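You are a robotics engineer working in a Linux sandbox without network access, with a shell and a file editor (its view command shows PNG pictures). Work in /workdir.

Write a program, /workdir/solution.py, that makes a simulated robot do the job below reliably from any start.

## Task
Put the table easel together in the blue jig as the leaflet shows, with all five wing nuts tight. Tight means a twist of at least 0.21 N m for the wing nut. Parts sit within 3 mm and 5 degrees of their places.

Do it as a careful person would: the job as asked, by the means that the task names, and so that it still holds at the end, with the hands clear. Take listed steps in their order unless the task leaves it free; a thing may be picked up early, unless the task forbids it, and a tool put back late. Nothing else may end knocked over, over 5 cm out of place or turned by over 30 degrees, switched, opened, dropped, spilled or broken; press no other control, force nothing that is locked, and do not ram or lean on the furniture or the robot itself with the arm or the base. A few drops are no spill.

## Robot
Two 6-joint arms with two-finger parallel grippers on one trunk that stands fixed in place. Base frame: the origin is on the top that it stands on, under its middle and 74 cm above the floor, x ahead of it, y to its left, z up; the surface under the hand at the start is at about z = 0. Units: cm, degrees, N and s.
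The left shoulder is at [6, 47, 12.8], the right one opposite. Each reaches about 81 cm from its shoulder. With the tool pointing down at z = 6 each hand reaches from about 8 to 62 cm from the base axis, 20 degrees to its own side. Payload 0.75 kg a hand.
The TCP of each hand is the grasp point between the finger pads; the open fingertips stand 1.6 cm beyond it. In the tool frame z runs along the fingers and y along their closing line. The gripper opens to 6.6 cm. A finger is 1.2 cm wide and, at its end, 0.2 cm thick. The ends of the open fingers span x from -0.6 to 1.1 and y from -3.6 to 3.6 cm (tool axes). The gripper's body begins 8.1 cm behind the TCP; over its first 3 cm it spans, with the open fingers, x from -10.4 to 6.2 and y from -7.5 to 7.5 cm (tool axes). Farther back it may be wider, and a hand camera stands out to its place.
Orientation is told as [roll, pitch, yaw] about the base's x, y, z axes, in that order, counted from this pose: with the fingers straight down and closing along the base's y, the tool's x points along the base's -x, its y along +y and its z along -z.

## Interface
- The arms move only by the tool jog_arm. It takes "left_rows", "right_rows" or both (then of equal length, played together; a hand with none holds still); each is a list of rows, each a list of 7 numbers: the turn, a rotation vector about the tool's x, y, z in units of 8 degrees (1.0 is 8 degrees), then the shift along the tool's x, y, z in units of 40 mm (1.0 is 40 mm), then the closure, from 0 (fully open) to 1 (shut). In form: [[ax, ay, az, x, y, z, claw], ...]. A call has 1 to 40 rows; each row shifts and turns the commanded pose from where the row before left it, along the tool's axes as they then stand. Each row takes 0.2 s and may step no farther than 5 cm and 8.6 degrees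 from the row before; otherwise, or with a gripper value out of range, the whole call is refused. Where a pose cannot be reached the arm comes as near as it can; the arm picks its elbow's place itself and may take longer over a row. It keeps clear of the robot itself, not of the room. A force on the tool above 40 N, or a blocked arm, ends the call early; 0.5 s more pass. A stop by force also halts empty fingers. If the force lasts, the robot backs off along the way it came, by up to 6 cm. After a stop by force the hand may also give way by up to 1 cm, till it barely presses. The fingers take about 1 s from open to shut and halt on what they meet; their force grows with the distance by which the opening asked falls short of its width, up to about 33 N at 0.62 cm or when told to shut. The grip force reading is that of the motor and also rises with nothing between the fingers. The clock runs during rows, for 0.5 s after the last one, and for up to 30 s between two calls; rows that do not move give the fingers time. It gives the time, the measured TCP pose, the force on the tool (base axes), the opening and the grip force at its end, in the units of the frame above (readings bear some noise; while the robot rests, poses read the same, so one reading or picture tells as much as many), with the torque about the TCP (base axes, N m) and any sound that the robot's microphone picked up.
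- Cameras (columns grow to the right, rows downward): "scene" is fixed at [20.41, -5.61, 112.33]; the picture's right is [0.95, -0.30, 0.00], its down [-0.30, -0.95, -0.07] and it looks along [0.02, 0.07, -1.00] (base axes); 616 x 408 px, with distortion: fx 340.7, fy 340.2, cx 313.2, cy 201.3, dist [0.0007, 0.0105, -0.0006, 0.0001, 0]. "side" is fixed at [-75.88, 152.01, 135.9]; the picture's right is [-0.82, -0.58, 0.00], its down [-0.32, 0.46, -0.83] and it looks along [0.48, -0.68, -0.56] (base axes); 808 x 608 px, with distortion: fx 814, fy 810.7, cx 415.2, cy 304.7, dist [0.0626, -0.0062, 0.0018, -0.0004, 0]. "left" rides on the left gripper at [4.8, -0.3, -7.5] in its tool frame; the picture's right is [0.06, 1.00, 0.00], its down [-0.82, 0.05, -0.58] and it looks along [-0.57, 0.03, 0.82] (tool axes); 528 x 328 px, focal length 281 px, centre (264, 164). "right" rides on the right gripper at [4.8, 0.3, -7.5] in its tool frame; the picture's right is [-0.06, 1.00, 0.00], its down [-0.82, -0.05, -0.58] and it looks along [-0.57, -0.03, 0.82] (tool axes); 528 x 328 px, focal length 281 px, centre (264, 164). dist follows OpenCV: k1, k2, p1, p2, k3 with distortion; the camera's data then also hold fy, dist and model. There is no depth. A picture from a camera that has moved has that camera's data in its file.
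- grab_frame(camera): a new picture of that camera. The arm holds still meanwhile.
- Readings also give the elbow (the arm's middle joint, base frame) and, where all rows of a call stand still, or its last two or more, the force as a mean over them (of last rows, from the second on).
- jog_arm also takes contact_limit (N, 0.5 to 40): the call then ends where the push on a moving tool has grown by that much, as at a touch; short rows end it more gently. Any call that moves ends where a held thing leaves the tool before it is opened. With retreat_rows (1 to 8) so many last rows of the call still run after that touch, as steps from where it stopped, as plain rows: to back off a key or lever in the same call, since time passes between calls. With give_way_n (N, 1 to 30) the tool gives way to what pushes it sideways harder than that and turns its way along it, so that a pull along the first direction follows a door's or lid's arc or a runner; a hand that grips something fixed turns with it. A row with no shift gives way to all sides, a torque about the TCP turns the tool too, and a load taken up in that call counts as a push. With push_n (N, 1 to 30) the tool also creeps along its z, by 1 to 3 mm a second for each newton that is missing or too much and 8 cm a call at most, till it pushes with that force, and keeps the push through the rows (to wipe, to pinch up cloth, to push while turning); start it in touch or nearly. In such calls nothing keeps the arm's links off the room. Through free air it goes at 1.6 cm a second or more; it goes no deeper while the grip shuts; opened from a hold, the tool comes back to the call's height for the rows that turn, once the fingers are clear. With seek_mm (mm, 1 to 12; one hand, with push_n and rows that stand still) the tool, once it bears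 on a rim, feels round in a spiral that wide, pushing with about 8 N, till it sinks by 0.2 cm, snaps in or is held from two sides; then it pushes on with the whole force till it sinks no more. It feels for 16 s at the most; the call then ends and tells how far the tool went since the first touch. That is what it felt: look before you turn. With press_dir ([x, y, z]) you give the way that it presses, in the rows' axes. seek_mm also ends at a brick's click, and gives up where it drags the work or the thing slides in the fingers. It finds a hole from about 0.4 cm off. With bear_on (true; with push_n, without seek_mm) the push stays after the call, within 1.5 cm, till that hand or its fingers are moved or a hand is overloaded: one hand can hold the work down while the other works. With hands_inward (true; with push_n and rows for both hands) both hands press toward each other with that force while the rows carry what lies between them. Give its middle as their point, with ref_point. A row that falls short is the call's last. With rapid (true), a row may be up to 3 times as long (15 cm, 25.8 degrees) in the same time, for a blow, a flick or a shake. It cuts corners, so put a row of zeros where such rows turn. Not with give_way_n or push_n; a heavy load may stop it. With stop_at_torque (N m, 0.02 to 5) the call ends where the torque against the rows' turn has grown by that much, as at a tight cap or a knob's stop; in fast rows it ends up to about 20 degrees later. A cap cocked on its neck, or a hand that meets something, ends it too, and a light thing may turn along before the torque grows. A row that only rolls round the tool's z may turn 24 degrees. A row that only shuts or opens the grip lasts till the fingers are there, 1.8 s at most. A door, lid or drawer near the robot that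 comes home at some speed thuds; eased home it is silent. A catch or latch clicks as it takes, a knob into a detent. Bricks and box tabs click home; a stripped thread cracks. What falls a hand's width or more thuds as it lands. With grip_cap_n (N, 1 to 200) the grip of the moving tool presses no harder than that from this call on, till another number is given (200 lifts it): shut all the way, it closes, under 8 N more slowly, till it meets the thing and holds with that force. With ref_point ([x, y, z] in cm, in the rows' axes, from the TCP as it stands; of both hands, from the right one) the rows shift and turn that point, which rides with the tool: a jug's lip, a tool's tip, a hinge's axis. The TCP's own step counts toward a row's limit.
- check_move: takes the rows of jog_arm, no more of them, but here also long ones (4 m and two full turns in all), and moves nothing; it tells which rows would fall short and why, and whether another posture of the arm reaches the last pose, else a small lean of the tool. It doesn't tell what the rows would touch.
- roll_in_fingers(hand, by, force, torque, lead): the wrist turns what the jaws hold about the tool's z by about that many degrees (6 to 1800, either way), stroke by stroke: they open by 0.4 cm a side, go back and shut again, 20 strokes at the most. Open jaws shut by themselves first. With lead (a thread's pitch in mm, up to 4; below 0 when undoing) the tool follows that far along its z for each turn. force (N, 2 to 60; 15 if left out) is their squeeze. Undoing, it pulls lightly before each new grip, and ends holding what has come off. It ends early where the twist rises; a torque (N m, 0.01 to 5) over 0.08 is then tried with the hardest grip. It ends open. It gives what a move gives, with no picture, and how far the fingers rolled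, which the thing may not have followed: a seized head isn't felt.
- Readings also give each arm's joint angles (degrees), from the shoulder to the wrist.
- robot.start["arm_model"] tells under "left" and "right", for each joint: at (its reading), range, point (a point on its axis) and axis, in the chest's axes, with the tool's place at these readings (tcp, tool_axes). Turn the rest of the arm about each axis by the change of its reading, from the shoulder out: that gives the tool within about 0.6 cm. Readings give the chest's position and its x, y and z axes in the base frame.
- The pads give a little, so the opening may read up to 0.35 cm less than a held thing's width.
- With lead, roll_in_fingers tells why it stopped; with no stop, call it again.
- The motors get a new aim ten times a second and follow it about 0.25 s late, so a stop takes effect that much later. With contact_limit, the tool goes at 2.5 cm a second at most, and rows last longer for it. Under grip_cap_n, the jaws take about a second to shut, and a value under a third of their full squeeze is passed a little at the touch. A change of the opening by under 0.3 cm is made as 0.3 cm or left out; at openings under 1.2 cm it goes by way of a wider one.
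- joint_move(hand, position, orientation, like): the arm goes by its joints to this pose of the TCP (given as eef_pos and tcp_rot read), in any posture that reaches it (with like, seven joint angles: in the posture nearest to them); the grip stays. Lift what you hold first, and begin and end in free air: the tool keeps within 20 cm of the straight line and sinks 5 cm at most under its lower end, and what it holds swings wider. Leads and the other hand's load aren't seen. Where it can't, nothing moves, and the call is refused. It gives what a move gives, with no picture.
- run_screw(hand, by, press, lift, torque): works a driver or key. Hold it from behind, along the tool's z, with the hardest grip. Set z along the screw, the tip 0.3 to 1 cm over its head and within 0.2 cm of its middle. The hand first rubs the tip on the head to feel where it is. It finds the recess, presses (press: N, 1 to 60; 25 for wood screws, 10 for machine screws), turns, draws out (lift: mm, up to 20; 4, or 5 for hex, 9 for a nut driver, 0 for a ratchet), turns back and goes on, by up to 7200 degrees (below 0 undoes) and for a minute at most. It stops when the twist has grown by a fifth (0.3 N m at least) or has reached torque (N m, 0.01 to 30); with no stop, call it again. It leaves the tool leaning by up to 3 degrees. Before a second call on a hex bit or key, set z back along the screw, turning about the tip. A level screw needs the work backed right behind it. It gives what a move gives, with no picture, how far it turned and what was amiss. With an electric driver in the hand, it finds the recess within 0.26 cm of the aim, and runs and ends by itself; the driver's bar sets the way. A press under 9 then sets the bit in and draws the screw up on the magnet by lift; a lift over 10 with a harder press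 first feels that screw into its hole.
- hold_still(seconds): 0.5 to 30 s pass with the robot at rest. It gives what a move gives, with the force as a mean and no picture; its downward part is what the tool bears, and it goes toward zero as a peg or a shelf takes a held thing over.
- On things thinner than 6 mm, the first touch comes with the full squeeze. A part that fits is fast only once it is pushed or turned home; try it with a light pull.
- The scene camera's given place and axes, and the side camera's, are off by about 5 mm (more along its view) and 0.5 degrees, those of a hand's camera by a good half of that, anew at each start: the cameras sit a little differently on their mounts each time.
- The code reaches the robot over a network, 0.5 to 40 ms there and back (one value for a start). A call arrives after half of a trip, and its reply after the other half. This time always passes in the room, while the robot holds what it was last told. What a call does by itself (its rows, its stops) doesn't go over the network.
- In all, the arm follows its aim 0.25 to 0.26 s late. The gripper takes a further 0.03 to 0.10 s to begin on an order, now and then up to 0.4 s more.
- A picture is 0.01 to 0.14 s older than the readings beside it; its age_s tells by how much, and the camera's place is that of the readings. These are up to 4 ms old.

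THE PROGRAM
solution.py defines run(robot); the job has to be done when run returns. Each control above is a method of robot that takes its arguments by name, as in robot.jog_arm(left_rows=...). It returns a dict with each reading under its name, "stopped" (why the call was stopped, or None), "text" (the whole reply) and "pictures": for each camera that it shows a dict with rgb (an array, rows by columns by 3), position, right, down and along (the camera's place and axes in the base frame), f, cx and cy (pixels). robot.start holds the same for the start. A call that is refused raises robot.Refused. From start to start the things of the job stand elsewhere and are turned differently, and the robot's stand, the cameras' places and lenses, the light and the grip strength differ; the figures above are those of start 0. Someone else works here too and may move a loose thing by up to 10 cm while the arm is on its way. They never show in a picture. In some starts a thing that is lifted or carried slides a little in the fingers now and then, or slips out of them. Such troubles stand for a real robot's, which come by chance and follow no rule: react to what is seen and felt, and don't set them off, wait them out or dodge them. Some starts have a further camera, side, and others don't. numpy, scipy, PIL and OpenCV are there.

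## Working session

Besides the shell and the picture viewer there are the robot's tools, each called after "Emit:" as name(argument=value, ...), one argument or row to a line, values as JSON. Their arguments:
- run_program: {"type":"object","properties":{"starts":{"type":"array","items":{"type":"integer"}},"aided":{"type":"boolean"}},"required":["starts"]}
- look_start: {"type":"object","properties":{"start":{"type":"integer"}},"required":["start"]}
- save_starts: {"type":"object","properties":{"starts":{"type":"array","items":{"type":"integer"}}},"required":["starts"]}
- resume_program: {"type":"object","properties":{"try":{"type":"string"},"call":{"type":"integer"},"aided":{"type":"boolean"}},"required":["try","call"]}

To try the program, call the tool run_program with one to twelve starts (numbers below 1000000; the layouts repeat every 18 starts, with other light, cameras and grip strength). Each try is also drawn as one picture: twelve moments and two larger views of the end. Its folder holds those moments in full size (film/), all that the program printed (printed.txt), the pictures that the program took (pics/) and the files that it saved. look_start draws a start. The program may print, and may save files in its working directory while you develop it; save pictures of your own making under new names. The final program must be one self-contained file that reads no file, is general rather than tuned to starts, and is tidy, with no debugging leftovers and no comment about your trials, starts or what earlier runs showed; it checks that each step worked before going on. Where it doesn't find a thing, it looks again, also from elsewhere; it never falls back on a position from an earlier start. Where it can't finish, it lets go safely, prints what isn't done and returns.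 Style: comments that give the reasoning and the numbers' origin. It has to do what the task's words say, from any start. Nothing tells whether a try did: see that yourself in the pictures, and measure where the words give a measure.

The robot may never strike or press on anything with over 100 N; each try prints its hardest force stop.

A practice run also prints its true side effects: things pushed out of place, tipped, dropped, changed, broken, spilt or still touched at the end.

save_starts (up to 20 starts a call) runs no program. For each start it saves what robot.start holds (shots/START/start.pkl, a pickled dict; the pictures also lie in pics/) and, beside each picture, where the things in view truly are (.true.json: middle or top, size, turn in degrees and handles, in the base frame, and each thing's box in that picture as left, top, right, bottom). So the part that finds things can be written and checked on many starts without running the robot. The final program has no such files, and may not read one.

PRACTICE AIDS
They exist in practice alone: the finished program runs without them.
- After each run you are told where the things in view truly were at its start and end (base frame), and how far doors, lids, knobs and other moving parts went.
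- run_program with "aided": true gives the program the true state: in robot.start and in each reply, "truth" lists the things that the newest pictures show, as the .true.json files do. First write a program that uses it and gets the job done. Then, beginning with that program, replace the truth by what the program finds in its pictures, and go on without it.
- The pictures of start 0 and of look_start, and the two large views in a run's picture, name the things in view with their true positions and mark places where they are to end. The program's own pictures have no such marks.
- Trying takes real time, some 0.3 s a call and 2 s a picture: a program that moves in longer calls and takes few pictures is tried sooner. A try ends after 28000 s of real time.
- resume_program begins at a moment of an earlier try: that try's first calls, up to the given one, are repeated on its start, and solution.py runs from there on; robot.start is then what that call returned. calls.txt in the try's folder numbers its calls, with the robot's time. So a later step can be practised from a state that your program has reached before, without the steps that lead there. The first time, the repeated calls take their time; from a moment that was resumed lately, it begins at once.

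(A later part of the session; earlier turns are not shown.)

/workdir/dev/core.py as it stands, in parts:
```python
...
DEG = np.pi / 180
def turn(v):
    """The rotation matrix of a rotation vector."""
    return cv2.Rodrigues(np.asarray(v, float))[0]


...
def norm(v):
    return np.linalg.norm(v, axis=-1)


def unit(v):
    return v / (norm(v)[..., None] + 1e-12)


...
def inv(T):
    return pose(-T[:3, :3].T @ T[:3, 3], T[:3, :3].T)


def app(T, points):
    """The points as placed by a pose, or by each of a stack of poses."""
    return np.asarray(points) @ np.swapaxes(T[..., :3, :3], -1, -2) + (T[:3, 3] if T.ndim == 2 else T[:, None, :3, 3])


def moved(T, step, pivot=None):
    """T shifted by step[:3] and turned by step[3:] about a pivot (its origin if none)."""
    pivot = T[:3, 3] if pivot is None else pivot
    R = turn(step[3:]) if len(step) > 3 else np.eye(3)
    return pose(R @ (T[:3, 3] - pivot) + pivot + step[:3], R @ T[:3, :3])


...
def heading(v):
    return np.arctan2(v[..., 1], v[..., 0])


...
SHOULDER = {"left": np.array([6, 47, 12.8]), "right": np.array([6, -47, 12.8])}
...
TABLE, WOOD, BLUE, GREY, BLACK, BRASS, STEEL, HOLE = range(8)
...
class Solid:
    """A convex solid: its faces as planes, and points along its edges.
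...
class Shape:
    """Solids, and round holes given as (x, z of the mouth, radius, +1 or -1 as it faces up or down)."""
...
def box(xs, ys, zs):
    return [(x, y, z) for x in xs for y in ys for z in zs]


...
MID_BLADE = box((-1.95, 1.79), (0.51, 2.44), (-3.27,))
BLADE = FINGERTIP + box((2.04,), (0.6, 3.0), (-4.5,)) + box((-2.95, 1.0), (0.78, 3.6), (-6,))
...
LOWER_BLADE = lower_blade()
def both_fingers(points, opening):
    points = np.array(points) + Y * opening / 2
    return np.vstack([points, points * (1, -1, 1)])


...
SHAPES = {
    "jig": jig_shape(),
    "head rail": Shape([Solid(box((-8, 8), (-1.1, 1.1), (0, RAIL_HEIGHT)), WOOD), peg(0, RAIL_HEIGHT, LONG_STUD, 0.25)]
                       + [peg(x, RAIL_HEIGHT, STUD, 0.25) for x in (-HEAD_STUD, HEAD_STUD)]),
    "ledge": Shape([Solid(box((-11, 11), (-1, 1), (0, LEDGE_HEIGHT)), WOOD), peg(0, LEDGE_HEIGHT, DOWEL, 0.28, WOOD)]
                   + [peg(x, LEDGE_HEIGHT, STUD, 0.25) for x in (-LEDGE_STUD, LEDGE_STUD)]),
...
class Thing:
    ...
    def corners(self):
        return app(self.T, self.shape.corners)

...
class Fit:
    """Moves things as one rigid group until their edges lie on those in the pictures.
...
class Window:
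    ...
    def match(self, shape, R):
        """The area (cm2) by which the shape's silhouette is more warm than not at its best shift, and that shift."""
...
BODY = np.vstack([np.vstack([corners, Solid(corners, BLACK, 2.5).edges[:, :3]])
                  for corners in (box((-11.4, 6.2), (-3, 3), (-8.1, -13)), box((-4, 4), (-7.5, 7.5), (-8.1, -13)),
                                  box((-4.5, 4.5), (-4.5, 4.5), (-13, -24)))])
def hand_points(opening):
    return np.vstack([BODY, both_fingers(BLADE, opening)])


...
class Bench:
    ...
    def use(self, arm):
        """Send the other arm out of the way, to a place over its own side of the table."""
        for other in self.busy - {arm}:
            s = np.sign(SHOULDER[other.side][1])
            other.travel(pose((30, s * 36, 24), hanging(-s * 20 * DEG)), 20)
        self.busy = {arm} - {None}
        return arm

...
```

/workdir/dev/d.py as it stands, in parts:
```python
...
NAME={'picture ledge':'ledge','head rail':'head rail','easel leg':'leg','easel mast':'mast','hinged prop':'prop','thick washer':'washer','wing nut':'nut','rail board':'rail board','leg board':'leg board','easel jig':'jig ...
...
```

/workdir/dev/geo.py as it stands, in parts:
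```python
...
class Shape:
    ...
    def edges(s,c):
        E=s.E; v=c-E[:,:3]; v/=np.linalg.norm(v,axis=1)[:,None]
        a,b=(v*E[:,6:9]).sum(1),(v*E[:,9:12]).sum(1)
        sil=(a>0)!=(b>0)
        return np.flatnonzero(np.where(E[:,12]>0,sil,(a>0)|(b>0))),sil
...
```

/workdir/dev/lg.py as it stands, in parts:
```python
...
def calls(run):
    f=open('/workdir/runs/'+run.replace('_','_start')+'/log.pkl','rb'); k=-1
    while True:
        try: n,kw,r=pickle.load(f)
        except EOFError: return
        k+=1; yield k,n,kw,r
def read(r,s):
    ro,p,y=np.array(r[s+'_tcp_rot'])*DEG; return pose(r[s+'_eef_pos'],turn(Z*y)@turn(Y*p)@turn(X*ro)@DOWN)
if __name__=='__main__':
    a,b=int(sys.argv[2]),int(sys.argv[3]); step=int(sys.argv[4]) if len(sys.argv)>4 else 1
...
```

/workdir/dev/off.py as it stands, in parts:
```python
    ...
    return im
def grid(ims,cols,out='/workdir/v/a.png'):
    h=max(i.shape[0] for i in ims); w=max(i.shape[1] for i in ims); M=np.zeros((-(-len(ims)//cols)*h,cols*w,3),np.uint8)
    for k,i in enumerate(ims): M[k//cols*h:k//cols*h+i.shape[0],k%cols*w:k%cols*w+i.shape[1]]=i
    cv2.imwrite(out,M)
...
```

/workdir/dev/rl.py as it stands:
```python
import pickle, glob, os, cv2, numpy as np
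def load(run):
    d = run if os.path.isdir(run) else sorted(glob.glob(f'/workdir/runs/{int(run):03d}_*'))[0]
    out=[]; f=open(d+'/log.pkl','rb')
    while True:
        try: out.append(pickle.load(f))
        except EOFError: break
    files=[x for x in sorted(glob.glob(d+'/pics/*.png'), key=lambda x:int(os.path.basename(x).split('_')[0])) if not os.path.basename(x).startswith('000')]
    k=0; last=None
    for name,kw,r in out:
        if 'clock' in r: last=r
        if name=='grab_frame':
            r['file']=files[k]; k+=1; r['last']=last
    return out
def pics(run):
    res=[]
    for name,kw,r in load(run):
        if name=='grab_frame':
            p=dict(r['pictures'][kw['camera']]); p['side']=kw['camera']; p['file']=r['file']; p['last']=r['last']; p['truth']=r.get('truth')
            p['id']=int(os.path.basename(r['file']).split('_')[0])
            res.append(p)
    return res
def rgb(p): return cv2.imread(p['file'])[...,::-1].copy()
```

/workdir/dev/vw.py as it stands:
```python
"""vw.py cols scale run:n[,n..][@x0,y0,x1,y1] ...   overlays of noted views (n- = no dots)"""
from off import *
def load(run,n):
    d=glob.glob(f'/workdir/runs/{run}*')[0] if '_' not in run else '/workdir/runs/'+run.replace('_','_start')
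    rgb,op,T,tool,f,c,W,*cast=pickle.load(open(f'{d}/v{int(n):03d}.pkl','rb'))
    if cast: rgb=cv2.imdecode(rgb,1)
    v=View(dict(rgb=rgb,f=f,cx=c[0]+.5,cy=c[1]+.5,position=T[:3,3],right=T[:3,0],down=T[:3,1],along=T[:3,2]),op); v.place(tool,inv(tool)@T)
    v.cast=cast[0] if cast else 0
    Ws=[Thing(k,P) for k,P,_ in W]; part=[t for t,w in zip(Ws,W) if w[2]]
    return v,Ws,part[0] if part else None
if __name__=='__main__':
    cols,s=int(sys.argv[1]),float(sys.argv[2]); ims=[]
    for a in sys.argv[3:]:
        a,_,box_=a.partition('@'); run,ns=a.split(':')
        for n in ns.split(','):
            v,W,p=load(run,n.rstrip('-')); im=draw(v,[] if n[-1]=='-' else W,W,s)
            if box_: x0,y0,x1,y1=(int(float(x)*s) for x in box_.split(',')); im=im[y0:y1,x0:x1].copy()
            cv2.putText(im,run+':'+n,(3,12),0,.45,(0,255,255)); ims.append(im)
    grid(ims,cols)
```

Emit:
run_program(
  starts=[14,11],
  aided=true,
)

```text
start 14: the program ran to its end; ended at 7 s after 421 calls; force stops 0; side effects: none; picture: runs/028_start14/film.png
truly, at the start (base frame, cm): picture ledge middle [28.0, -31.1, 3.8], turned 0.0 degrees; head rail middle [28.0, -36.3, 3.0], turned 0.0 degrees; easel leg middle [25.1, 37.4, 1.7], turned -88.0 degrees; easel leg middle [25.4, 31.8, 1.7], turned -88.0 degrees; easel mast middle [25.7, 26.3, 1.7], turned -88.0 degrees; hinged prop middle [35.8, 21.1, 1.5], turned -88.0 degrees; thick washer middle [37.0, -45.1, 2.1], turned -90.0 degrees; wing nut middle [10.1, -31.9, 0.5], turned -41.0 degrees; wing nut middle [18.5, -46.9, 1.6], turned 44.0 degrees; wing nut middle [39.3, -49.7, 1.6], turned -69.0 degrees; wing nut middle [24.1, -48.3, 1.6], turned -128.0 degrees; wing nut middle [17.4, -25.8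, 0.9], turned 5.0 degrees; rail board middle [28.0, -39.1, 1.0], turned -90.0 degrees; blue team shirt middle [55.4, 32.1, 3.1], its own corners (two of the hem, then the upper outer ends) [[58.6, 33.2, 0.9], [56.0, 33.9, 0.1], [49.6, 40.7, 0.1], [58.1, 22.1, 0.2]], the middle of its top edge [51.0, 30.4, 0.2], 21% lying open; leg board middle [25.5, 29.0, 0.6], turned -88.0 degrees; prop leg middle [23.7, 20.6, 1.6], turned to 0.0 degrees (shut 0.0, open 30.0)
truly, at the end (base frame, cm): picture ledge middle [28.0, -31.1, 3.8], turned 0.0 degrees; head rail middle [28.0, -36.3, 3.0], turned 0.0 degrees; easel leg middle [25.1, 37.4, 1.7], turned -88.0 degrees; easel leg middle [25.4, 31.8, 1.7], turned -88.0 degrees; easel mast middle [25.7, 26.3, 1.7], turned -88.0 degrees; hinged prop middle [35.8, 21.1, 1.5], turned -88.0 degrees; thick washer middle [37.0, -45.1, 2.1], turned -90.0 degrees; wing nut middle [10.1, -31.9, 0.5], turned -41.0 degrees; wing nut middle [18.5, -46.9, 1.6], turned 44.0 degrees; wing nut middle [39.3, -49.7, 1.6], turned -69.0 degrees; wing nut middle [24.1, -48.3, 1.6], turned -128.0 degrees; wing nut middle [17.4, -25.8, 0.9], turned 5.0 degrees; rail board middle [28.0, -39.1, 1.0], turned -90.0 degrees; blue team shirt middle [55.4, 32.1, 3.1], its own corners (two of the hem, then the upper outer ends) [[58.6, 33.2, 0.9], [56.0, 33.9, 0.1], [49.6, 40.7, 0.1], [58.1, 22.1, 0.2]], the middle of its top edge [51.0, 30.4, 0.2], 21% lying open; leg board middle [25.5, 29.0, 0.6], turned -88.0 degrees; easel jig middle [25.5, -6.6, 2.4], turned -90.0 degrees
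truly, parts that move: prop leg turns from 0 (shut) to 30 (open) degrees: 0 at the start, 0 to 0 on the way, 0 at the end

start 11: the program ran to its end; ended at 19 s after 421 calls; force stops 0; side effects: none; picture: runs/028_start11/film.png
truly, at the start (base frame, cm): picture ledge middle [33.1, -23.4, 3.8], turned 1.0 degrees; head rail middle [36.3, -27.0, 3.0], turned 1.0 degrees; easel leg middle [31.9, 37.0, 1.7], turned -90.0 degrees; easel leg middle [31.9, 31.4, 1.7], turned -90.0 degrees; easel mast middle [32.1, 25.8, 1.7], turned -90.0 degrees; hinged prop middle [42.0, 20.2, 1.5], turned -90.0 degrees; thick washer middle [42.3, -37.2, 2.1], turned -89.0 degrees; wing nut middle [17.5, -35.7, 0.9], turned 86.0 degrees; wing nut middle [26.5, -37.6, 1.6], turned 159.0 degrees; wing nut middle [33.2, -37.1, 1.6], turned 129.0 degrees; wing nut middle [36.3, -41.9, 1.6], turned 68.0 degrees; wing nut middle [40.2, -31.5, 1.6], turned 85.0 degrees; easel jig middle [30.5, -1.6, 2.4], turned -90.0 degrees; prop leg middle [29.8, 20.2, 1.6], turned to 0.0 degrees (shut 0.0, open 30.0); easel leaflet middle [60.5, -6.1, 13.3], turned -91.0 degrees; rail board middle [33.2, -31.4, 1.0], turned -89.0 degrees
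truly, at the end (base frame, cm): picture ledge middle [33.1, -23.4, 3.8], turned 1.0 degrees; head rail middle [36.3, -27.0, 3.0], turned 1.0 degrees; easel leg middle [31.9, 37.0, 1.7], turned -90.0 degrees; easel leg middle [31.9, 31.4, 1.7], turned -90.0 degrees; easel mast middle [32.1, 25.8, 1.7], turned -90.0 degrees; hinged prop middle [42.0, 20.2, 1.5], turned -90.0 degrees; thick washer middle [42.3, -37.2, 2.1], turned -89.0 degrees; wing nut middle [17.5, -35.7, 0.9], turned 86.0 degrees; wing nut middle [26.5, -37.6, 1.6], turned 159.0 degrees; wing nut middle [33.2, -37.1, 1.6], turned 129.0 degrees; wing nut middle [36.3, -41.9, 1.6], turned 68.0 degrees; wing nut middle [40.2, -31.5, 1.6], turned 85.0 degrees; rail board middle [33.2, -31.4, 1.0], turned -89.0 degrees; easel jig middle [30.5, -1.6, 2.4], turned -90.0 degrees; prop leg middle [29.8, 20.2, 1.6], turned to 0.0 degrees (shut 0.0, open 30.0); easel leaflet middle [60.5, -6.1, 13.3], turned -91.0 degrees
truly, parts that move: prop leg turns from 0 (shut) to 30 (open) degrees: 0 at the start, 0 to 0 on the way, 0 at the end
```

```bash
cd /workdir/dev; cat ../runs/028_start1[14]/notes.txt | cut -c1-700; python - <<'E'
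import pickle,re,collections
for s in (14,11):
    P=pickle.load(open(f'/workdir/runs/028_start{s}/probe.pkl','rb'))
    C=collections.Counter(re.sub(r'[-\d.]+','#',p[4])[:260] for p in P)
    for k,v in C.most_common(6): print(v,k)
E
```

```text
[1|3s] t n=10 text=right hand would fall short: row 10 (row 10: the arm would meet the robot's body; short by 5.9 cm and 0.0 degrees; no clear posture reaches the last pose from here)
[1|3s] t n=7 text=every row is in reach
[1|3s] t n=9 text=right hand would fall short: row 9 (row 9: the arm would meet the robot's body; short by 0.8 cm and 0.0 degrees; no clear posture reaches the last pose from here; it does with the tool turned by [-26.0, 14.0, 5.0] degrees about the base axes)
[1|3s] end real=127.66
[1|2s] t n=11 text=right hand would fall short: row 11 (row 11: the arm would meet the robot's body; short by 6.9 cm and 0.0 degrees; no clear posture reaches the last pose from here)
[1|2s] t n=8 text=right hand would fall short: row 8 (row 8: the arm would meet the robot's body; short by 11.5 cm and 0.0 degrees; no clear posture reaches the last pose from here)
[1|2s] t n=5 text=right hand would fall short: row 5 (row 5: the arm would meet the robot's body; short by 4.6 cm and 0.0 degrees; no clear posture reaches the last pose from here)
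[1|2s] end real=122.78
377 right hand would fall short: row # (row #: the arm would meet the robot's body; short by # cm and # degrees; no clear posture reaches the last pose from here)
30 right hand would fall short: row # (row #: the arm would meet the robot's body; short by # cm and # degrees; no clear posture reaches the last pose from here; it does with the tool turned by [#, #, #] degrees about the base axes)
13 every row is in reach
362 right hand would fall short: row # (row #: the arm would meet the robot's body; short by # cm and # degrees; no clear posture reaches the last pose from here)
37 every row is in reach
18 right hand would fall short: row # (row #: the arm would meet the robot's body; short by # cm and # degrees; no clear posture reaches the last pose from here; it does with the tool turned by [#, #, #] degrees about the base axes)
1 right hand would fall short: row #, #, #, #, # (row #: the arm would meet the robot's body; short by # cm and # degrees; no clear posture reaches the last pose from here)
1 right hand would fall short: row # (row #: joint # at its end (# is at the shoulder); short by # cm and # degrees; no clear posture reaches the last pose from here; it does with the tool turned by [#, #, #] degrees about the base axes)
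1 right hand would fall short: row # (row #: joint # at its end (# is at the shoulder); short by # cm and # degrees; another posture of the arm reaches the last pose)
```

```bash
cd /workdir/dev; cat > t26.py <<'E'
from off import *
import re
D=[]
for s in (14,11):
    for A,B,n,g,t in pickle.load(open(f'/workdir/runs/028_start{s}/probe.pkl','rb')):
        m=re.match(r"right hand would fall short: row (\d+) \(row \d+: the arm would meet the robot's body; short by ([\d.]+) cm",t)
        if m and int(m.group(1))==n: D.append((moved(B,unit(A[:3,3]-B[:3,3])*float(m.group(2))),g,float(m.group(2))))
S=SHOULDER['right']*(1,1,0)
if __name__=='__main__':
    print(len(D), np.unique([d[2] for d in D])[:40])
    import matplotlib; matplotlib.use('Agg'); import matplotlib.pyplot as plt
    fig,ax=plt.subplots(2,3,figsize=(15,9)); 
    E=[]
    for T,g,sh in D:
        P=app(T,np.vstack([BODY,both_fingers(LOWER_BLADE,g),both_fingers(BLADE,g)]))-S; r=norm(P[:,:2]); foot=np.where(P[:,2]<9.5,11.3-.07*P[:,2],7.5); k=(r-foot).argmin(); E.append((r-foot)[k])
        ax[0,0].plot(r[k],P[k,2],'b.' if k<len(BODY) else 'r.',ms=3); ax[0,1].plot(P[k,0],P[k,1],'b.' if k<len(BODY) else 'r.',ms=3)
        own=app(inv(T),P[k]+S); ax[0,2].plot(own[0],(r-foot)[k],'b.' if k<len(BODY) else 'r.',ms=3); ax[1,0].plot(T[2,3],(r-foot)[k],'b.' if k<len(BODY) else 'r.',ms=3)
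        ax[1,1].plot(heading(P[k])/DEG,(r-foot)[k],'b.' if k<len(BODY) else 'r.',ms=3); ax[1,2].plot(sh,(r-foot)[k],'b.' if k<len(BODY) else 'r.',ms=3)
    for a,t in zip(ax.ravel(),('r-z','x-y','toolx-err','z-err','az-err','short-err')): a.set_title(t); a.grid()
    plt.tight_layout(); plt.savefig('/workdir/v/a.png',dpi=80); print(np.percentile(E,[1,10,50,90,99]))
E
python t26.py
```

```text
787 [0.3 0.4 0.5 0.6 0.7 0.8 0.9 1.  1.2 1.3 1.4 1.5 1.6 1.7 1.8 1.9 2.  2.1 2.2 2.3 2.4 2.5 2.7 2.8 3.  3.1 3.2 3.3 3.4 3.5 3.6 3.7 3.8 3.9 4.  4.1 4.2 4.3 4.4 4.5]Traceback (most recent call last):
  File "/workdir/dev/t26.py", line 11, in <module>
    import matplotlib; matplotlib.use('Agg'); import matplotlib.pyplot as plt
    ^^^^^^^^^^^^^^^^^
ModuleNotFoundError: No module named 'matplotlib'
```

```bash
cd /workdir/dev; cat > sc.py <<'E'
import cv2,numpy as np
def scatter(x,y,c,title,size=420):
    im=np.full((size,size+60,3),255,np.uint8); x,y=np.array(x,float),np.array(y,float); lo=np.array([x.min(),y.min()]); hi=np.array([x.max(),y.max()])+1e-6
    f=lambda a,b:(int(30+(a-lo[0])/(hi[0]-lo[0])*(size+15)),int(size-20-(b-lo[1])/(hi[1]-lo[1])*(size-40)))
    for k in (0,1):
        st=[s for s in (.1,.2,.5,1,2,5,10,20,50) if (hi[k]-lo[k])/s<11][0]
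        for v in np.arange(np.ceil(lo[k]/st)*st,hi[k],st):
            a,b=(f(v,lo[1]),f(v,hi[1])) if k==0 else (f(lo[0],v),f(hi[0],v)); cv2.line(im,a,b,(220,220,220)); cv2.putText(im,'%g'%round(v,2),(a[0]-8,size-4) if k==0 else (1,a[1]+4),0,.35,(0,0,0))
    for a,b,k in zip(x,y,c): cv2.circle(im,f(a,b),2,[(200,0,0),(0,0,220),(0,150,0)][int(k)],-1)
    cv2.putText(im,title,(40,14),0,.45,(0,0,0)); return im
E
python - <<'E'
import sys; sys.path.insert(0,'/workdir/dev')
from t26 import *
from sc import scatter
R=[]
for T,g,sh in D:
    P=app(T,np.vstack([BODY,both_fingers(LOWER_BLADE,g),both_fingers(BLADE,g)]))-S; r=norm(P[:,:2]); foot=np.where(P[:,2]<9.5,11.3-.07*P[:,2],7.5); k=(r-foot).argmin(); own=app(inv(T),P[k]+S)
    R.append((r[k],P[k,2],P[k,0],P[k,1],own[0],T[2,3],heading(P[k])/DEG,sh,(r-foot)[k],k>=len(BODY)))
R=np.array(R); c=R[:,9]
grid([scatter(R[:,a],R[:,b],c,t) for a,b,t in ((0,1,'r-z'),(2,3,'x-y'),(4,8,'toolx-err'),(5,8,'z-err'),(6,8,'az-err'),(7,8,'short-err'))],3)
E
```

```text
(no output)
```

View /workdir/v/a.png

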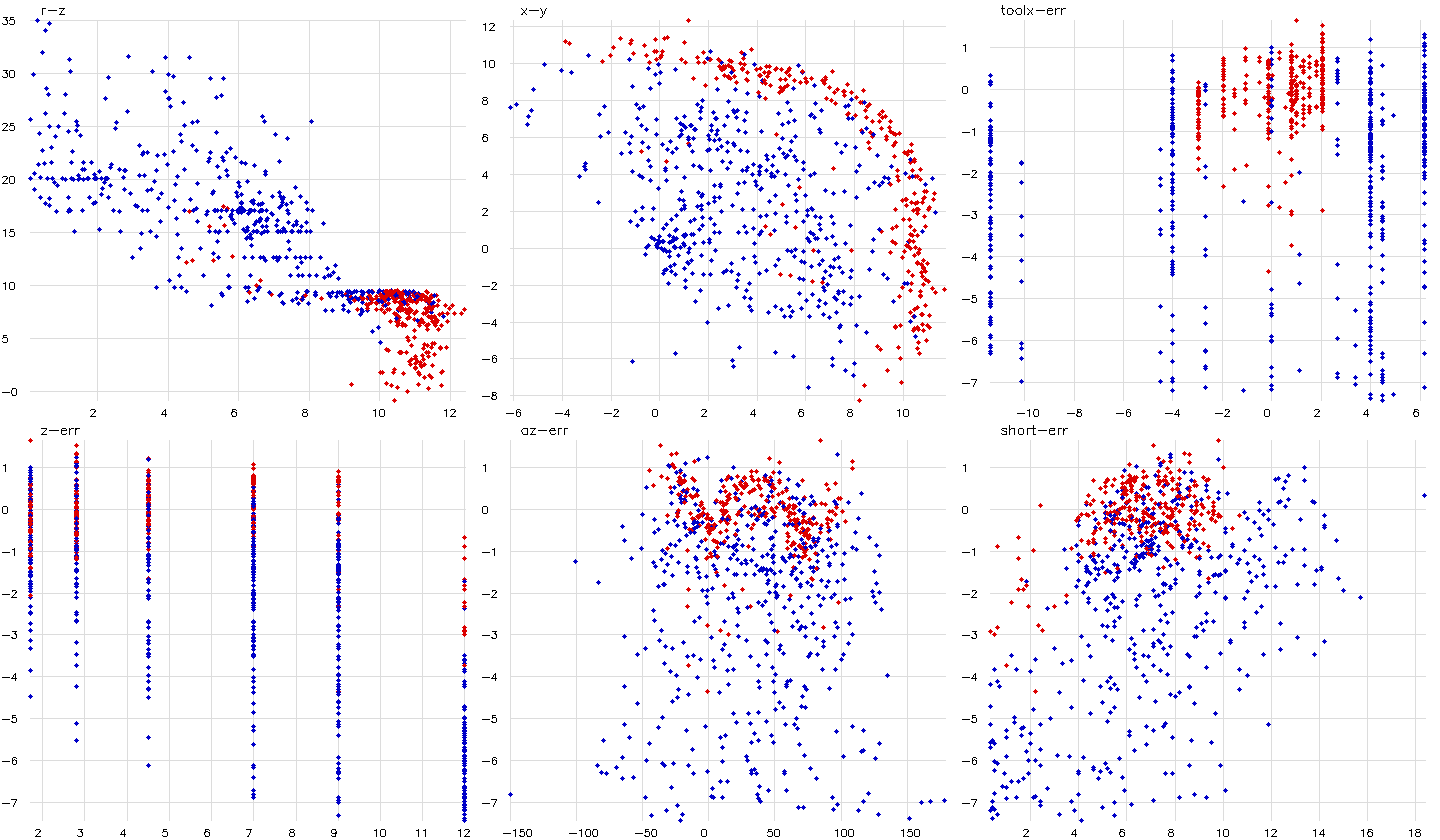

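```bash
cd /workdir/dev; python - <<'E'
import sys; sys.path.insert(0,'/workdir/dev')
from t26 import *
from scipy.optimize import minimize
PP=[app(T,hand_points(g))-S for T,g,sh in D]
# densify blades
PP=[app(T,np.vstack([BODY,both_fingers(BLADE+MID_BLADE,g)]))-S for T,g,sh in D]
P=np.array(PP); r=norm(P[...,:2]); az=heading(P); z=P[...,2]
def err(p):
    foot=np.interp(z,[0,p[1],p[1]+p[2],p[4],p[4]+p[5]],[p[0],p[0],p[3],p[3],0])-p[6]*np.cos(5*az)*(z<p[1]+p[2])
    return (r-foot).min(1)
def loss(p):
    e=err(p); return np.mean(np.where(e>0,20*e,np.minimum(-e,3)))
best=None
for p0 in ([11.5,8,2,8,17,2,.6],[11.5,7,4,7,15,5,.5],[12,8.5,1,8,18,1,.5]):
    s=minimize(loss,p0,method='Nelder-Mead',options=dict(maxfev=1500)); print(s.x,s.fun,np.percentile(err(s.x),[5,25,50,75,95,99]))
for p in ([11.7,8.5,1.5,8,16,5,.6],[11.7,8,2,8,17,4,.5],[12,8,2,8,17,4,0]): print(p,loss(p),np.percentile(err(p),[5,25,50,75,95,99]))
E
```

```text
[11.93  7.97  2.84  8.02 15.41  1.58  0.63] 1.5646749907230815 [-4.55 -2.3  -1.03 -0.58 -0.05  0.38]
[12.14  7.82  3.56  7.23 15.1   4.74  0.55] 1.5722882677283734 [-3.9  -2.09 -1.05 -0.63 -0.05  0.4 ]
[11.94  8.65  0.98  7.68 18.18  1.02  0.52] 1.737443963490943 [-5.18 -2.57 -1.27 -0.73 -0.05  0.48]
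[11.7, 8.5, 1.5, 8, 16, 5, 0.6] 1.7135636489900536 [-4.83 -2.45 -0.97 -0.5   0.05  0.63]
[11.7, 8, 2, 8, 17, 4, 0.5] 1.9008196568558071 [-4.94 -2.47 -1.03 -0.43  0.19  0.63]
[12, 8, 2, 8, 17, 4, 0] 1.8654461664282702 [-5.   -2.53 -1.35 -0.64  0.03  0.49]
```

```bash
cd /workdir/dev; cat > t27.py <<'E'
"""in-hand estimates against the truth, for model variants"""
from vw import *
import re,lg,core
def cases(kind,runs):
    for run in runs:
        L=open('/workdir/runs/'+run.replace('_','_start')+'/notes.txt').read().split('\n'); want={}
        for l in L:
            m=re.match(r'\[(\d+)\|\d+s\] held '+kind+r' [\d./]+ #(\d+).*G=(\S+)',l)
            if m: want.setdefault(int(m.group(1)),(int(m.group(2)),np.array(m.group(3).split(','),float)))
        if not want: continue
        jig=None
        for k,n,kw,r in lg.calls(run):
            for t in r.get('truth') or []:
                if t['name']=='easel jig' and t['centre'][2]<5: jig=t
            if k in want:
                c=[t for t in r.get('truth') or [] if NAME.get(t['name'])==kind]
                if c and jig: yield run,want[k][0],want[k][1],c,jig
            if k>max(want): break
def bar(hl,hw,h,c): return Solid(box((-hl,hl),(-hw,hw),(c,h-c))+box((-hl,hl),(c-hw,hw-c),(0,h)),WOOD)
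def variant(kind,c):
    old=ORIG[kind]
    if c==0: return old
    b=old.solids[0].corners.max(0); s=bar(b[0],b[1],b[2],c); s.edges[:,12]=(s.edges[:,6:9]*s.edges[:,9:12]).sum(1)>.7
    return Shape([s]+old.solids[1:])
ORIG=dict(SHAPES)
if __name__=='__main__':
    runs=['026_0','026_11','026_13','026_14','026_6','027_0','027_11','027_14','027_7']
    for kind in ('ledge','head rail'):
        seen={}
        for run,n,G,c,jig in cases(kind,runs):
            seen[run]=seen.get(run,0)+1
            if seen[run] not in (2,4): continue
            v,W,p=load(run,n); J=W[0]; o=[t for t in W if t is not p]; T0=p.T; s=f'{run}:{n} '
            Fit([(v,J)],W,(.15,.15,.1,.1,.1,.3),(8,6,4,3,2,2))
            true=turn(Z*-(jig['yaw']+90)*DEG)@(np.array(c[0]['centre'])-(*jig['centre'][:2],0))
            for ch in (0,.1,.2,.3):
                p.T=T0; p.shape=variant(kind,ch)
                f=Fit([(v,p)],W,(.3,.05,.15,.7,2,.7),(12,8,6,4,3,2),v.tool[:3,:3])
                e=app(inv(J.T),p.middle)-true; e=v.tool[:3,:3].T@J.T[:3,:3]@e
                s+='| %.2f %5.2f %5.2f %5.2f '%(f.score,*e)
            print(kind,s)
E
python t27.py
```

```text
ledge 026_0:21 | 0.74  0.09  0.07 -0.33 | 0.76  0.11  0.06 -0.33 | 0.77  0.18  0.03 -0.29 | 0.80  0.19  0.02 -0.29 
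ledge 026_0:23 | 0.79 -0.13  0.07  0.06 | 0.77 -0.10  0.07  0.02 | 0.78  0.07  0.06 -0.05 | 0.81  0.11  0.06 -0.10 
ledge 026_11:21 | 0.74 -0.23  0.05  0.13 | 0.73 -0.14  0.04  0.05 | 0.77 -0.02  0.04 -0.02 | 0.75  0.01  0.04 -0.08 
ledge 026_11:23 | 0.73 -0.08  0.07  0.16 | 0.71  0.01  0.07  0.10 | 0.74  0.04  0.07  0.03 | 0.79  0.06  0.07  0.00 
ledge 026_13:21 | 0.75 -0.29 -0.03  0.09 | 0.78 -0.25 -0.03  0.01 | 0.78 -0.21 -0.03 -0.06 | 0.64 -0.08 -0.03 -0.06 
ledge 026_13:26 | 0.75 -0.27  0.00  0.07 | 0.74 -0.23  0.00  0.00 | 0.73 -0.19 -0.00 -0.07 | 0.73 -0.16 -0.00 -0.13 
ledge 026_14:21 | 0.76 -0.09 -0.06 -0.02 | 0.81 -0.05 -0.06 -0.09 | 0.79  0.13 -0.06 -0.15 | 0.79  0.15 -0.06 -0.21 
ledge 026_14:23 | 0.84 -0.34 -0.07 -0.09 | 0.80 -0.31 -0.07 -0.15 | 0.85 -0.20 -0.07 -0.21 | 0.84  0.08 -0.07 -0.25 
ledge 026_6:21 | 0.78 -0.13  0.09  0.18 | 0.77 -0.12  0.10  0.10 | 0.77 -0.08  0.09  0.04 | 0.80 -0.03  0.09 -0.03 
ledge 027_0:21 | 0.84 -0.18 -0.04  0.07 | 0.81 -0.13 -0.04  0.00 | 0.84 -0.09 -0.04 -0.07 | 0.70  0.04 -0.03 -0.07 
ledge 027_11:21 | 0.79 -0.10 -0.06  0.07 | 0.80 -0.06 -0.06  0.01 | 0.81  0.12 -0.06 -0.05 | 0.68  0.12 -0.06 -0.05 
ledge 027_14:21 | 0.81 -0.14  0.01  0.03 | 0.82 -0.09  0.01 -0.03 | 0.81 -0.05  0.01 -0.09 | 0.69  0.08  0.02 -0.11 
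ledge 027_7:26 | 0.89 -0.52 -0.05  0.08 | 0.89 -0.46 -0.05  0.00 | 0.86 -0.37 -0.05 -0.07 | 0.86 -0.23 -0.05 -0.12 
ledge 027_7:31 | 0.85 -0.37  0.02  0.11 | 0.86 -0.27  0.02  0.04 | 0.82 -0.11  0.02 -0.03 | 0.78 -0.07  0.02 -0.06 
head rail 026_0:37 | 0.54 -0.05 -0.01 -0.21 | 0.57 -0.06 -0.01 -0.21 | 0.61 -0.05 -0.01 -0.22 | 0.67 -0.04 -0.02 -0.23 
head rail 026_11:28 | 0.64 -0.06  0.01 -0.23 | 0.59 -0.06 -0.00 -0.24 | 0.62 -0.05 -0.01 -0.25 | 0.62 -0.05 -0.01 -0.23 
head rail 026_13:32 | 0.61  0.04  0.08 -0.35 | 0.63  0.04  0.08 -0.35 | 0.61  0.06  0.07 -0.37 | 0.55  0.06  0.06 -0.36 
head rail 026_14:29 | 0.66  0.36 -0.02 -0.42 | 0.64  0.36 -0.02 -0.42 | 0.70  0.37 -0.02 -0.42 | 0.75  0.38 -0.03 -0.44 
head rail 026_14:31 | 0.69  0.45  0.01 -0.48 | 0.69  0.46  0.01 -0.48 | 0.74  0.47 -0.00 -0.50 | 0.73  0.48 -0.01 -0.51 
head rail 026_6:27 | 0.54 -0.50 -0.02 -0.30 | 0.62 -0.49 -0.02 -0.31 | 0.62 -0.48 -0.02 -0.33 | 0.65 -0.48 -0.02 -0.34 
head rail 026_6:29 | 0.60 -0.50 -0.05 -0.28 | 0.56 -0.50 -0.06 -0.29 | 0.60 -0.49 -0.06 -0.30 | 0.57 -0.48 -0.06 -0.31 
head rail 027_0:34 | 0.60  0.09  0.06 -0.20 | 0.59  0.11  0.06 -0.23 | 0.64  0.13  0.05 -0.27 | 0.67  0.16  0.05 -0.31 
head rail 027_11:30 | 0.59  0.11  0.07 -0.24 | 0.63  0.13  0.06 -0.26 | 0.64  0.14  0.06 -0.28 | 0.62  0.16  0.06 -0.30 
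head rail 027_14:26 | 0.65  0.23 -0.02 -0.36 | 0.65  0.23 -0.03 -0.36 | 0.74  0.23 -0.03 -0.36 | 0.66  0.23 -0.04 -0.36 
head rail 027_14:28 | 0.62  0.21  0.01 -0.35 | 0.62  0.21  0.01 -0.35 | 0.68  0.22  0.00 -0.37 | 0.68  0.23 -0.00 -0.38 
```

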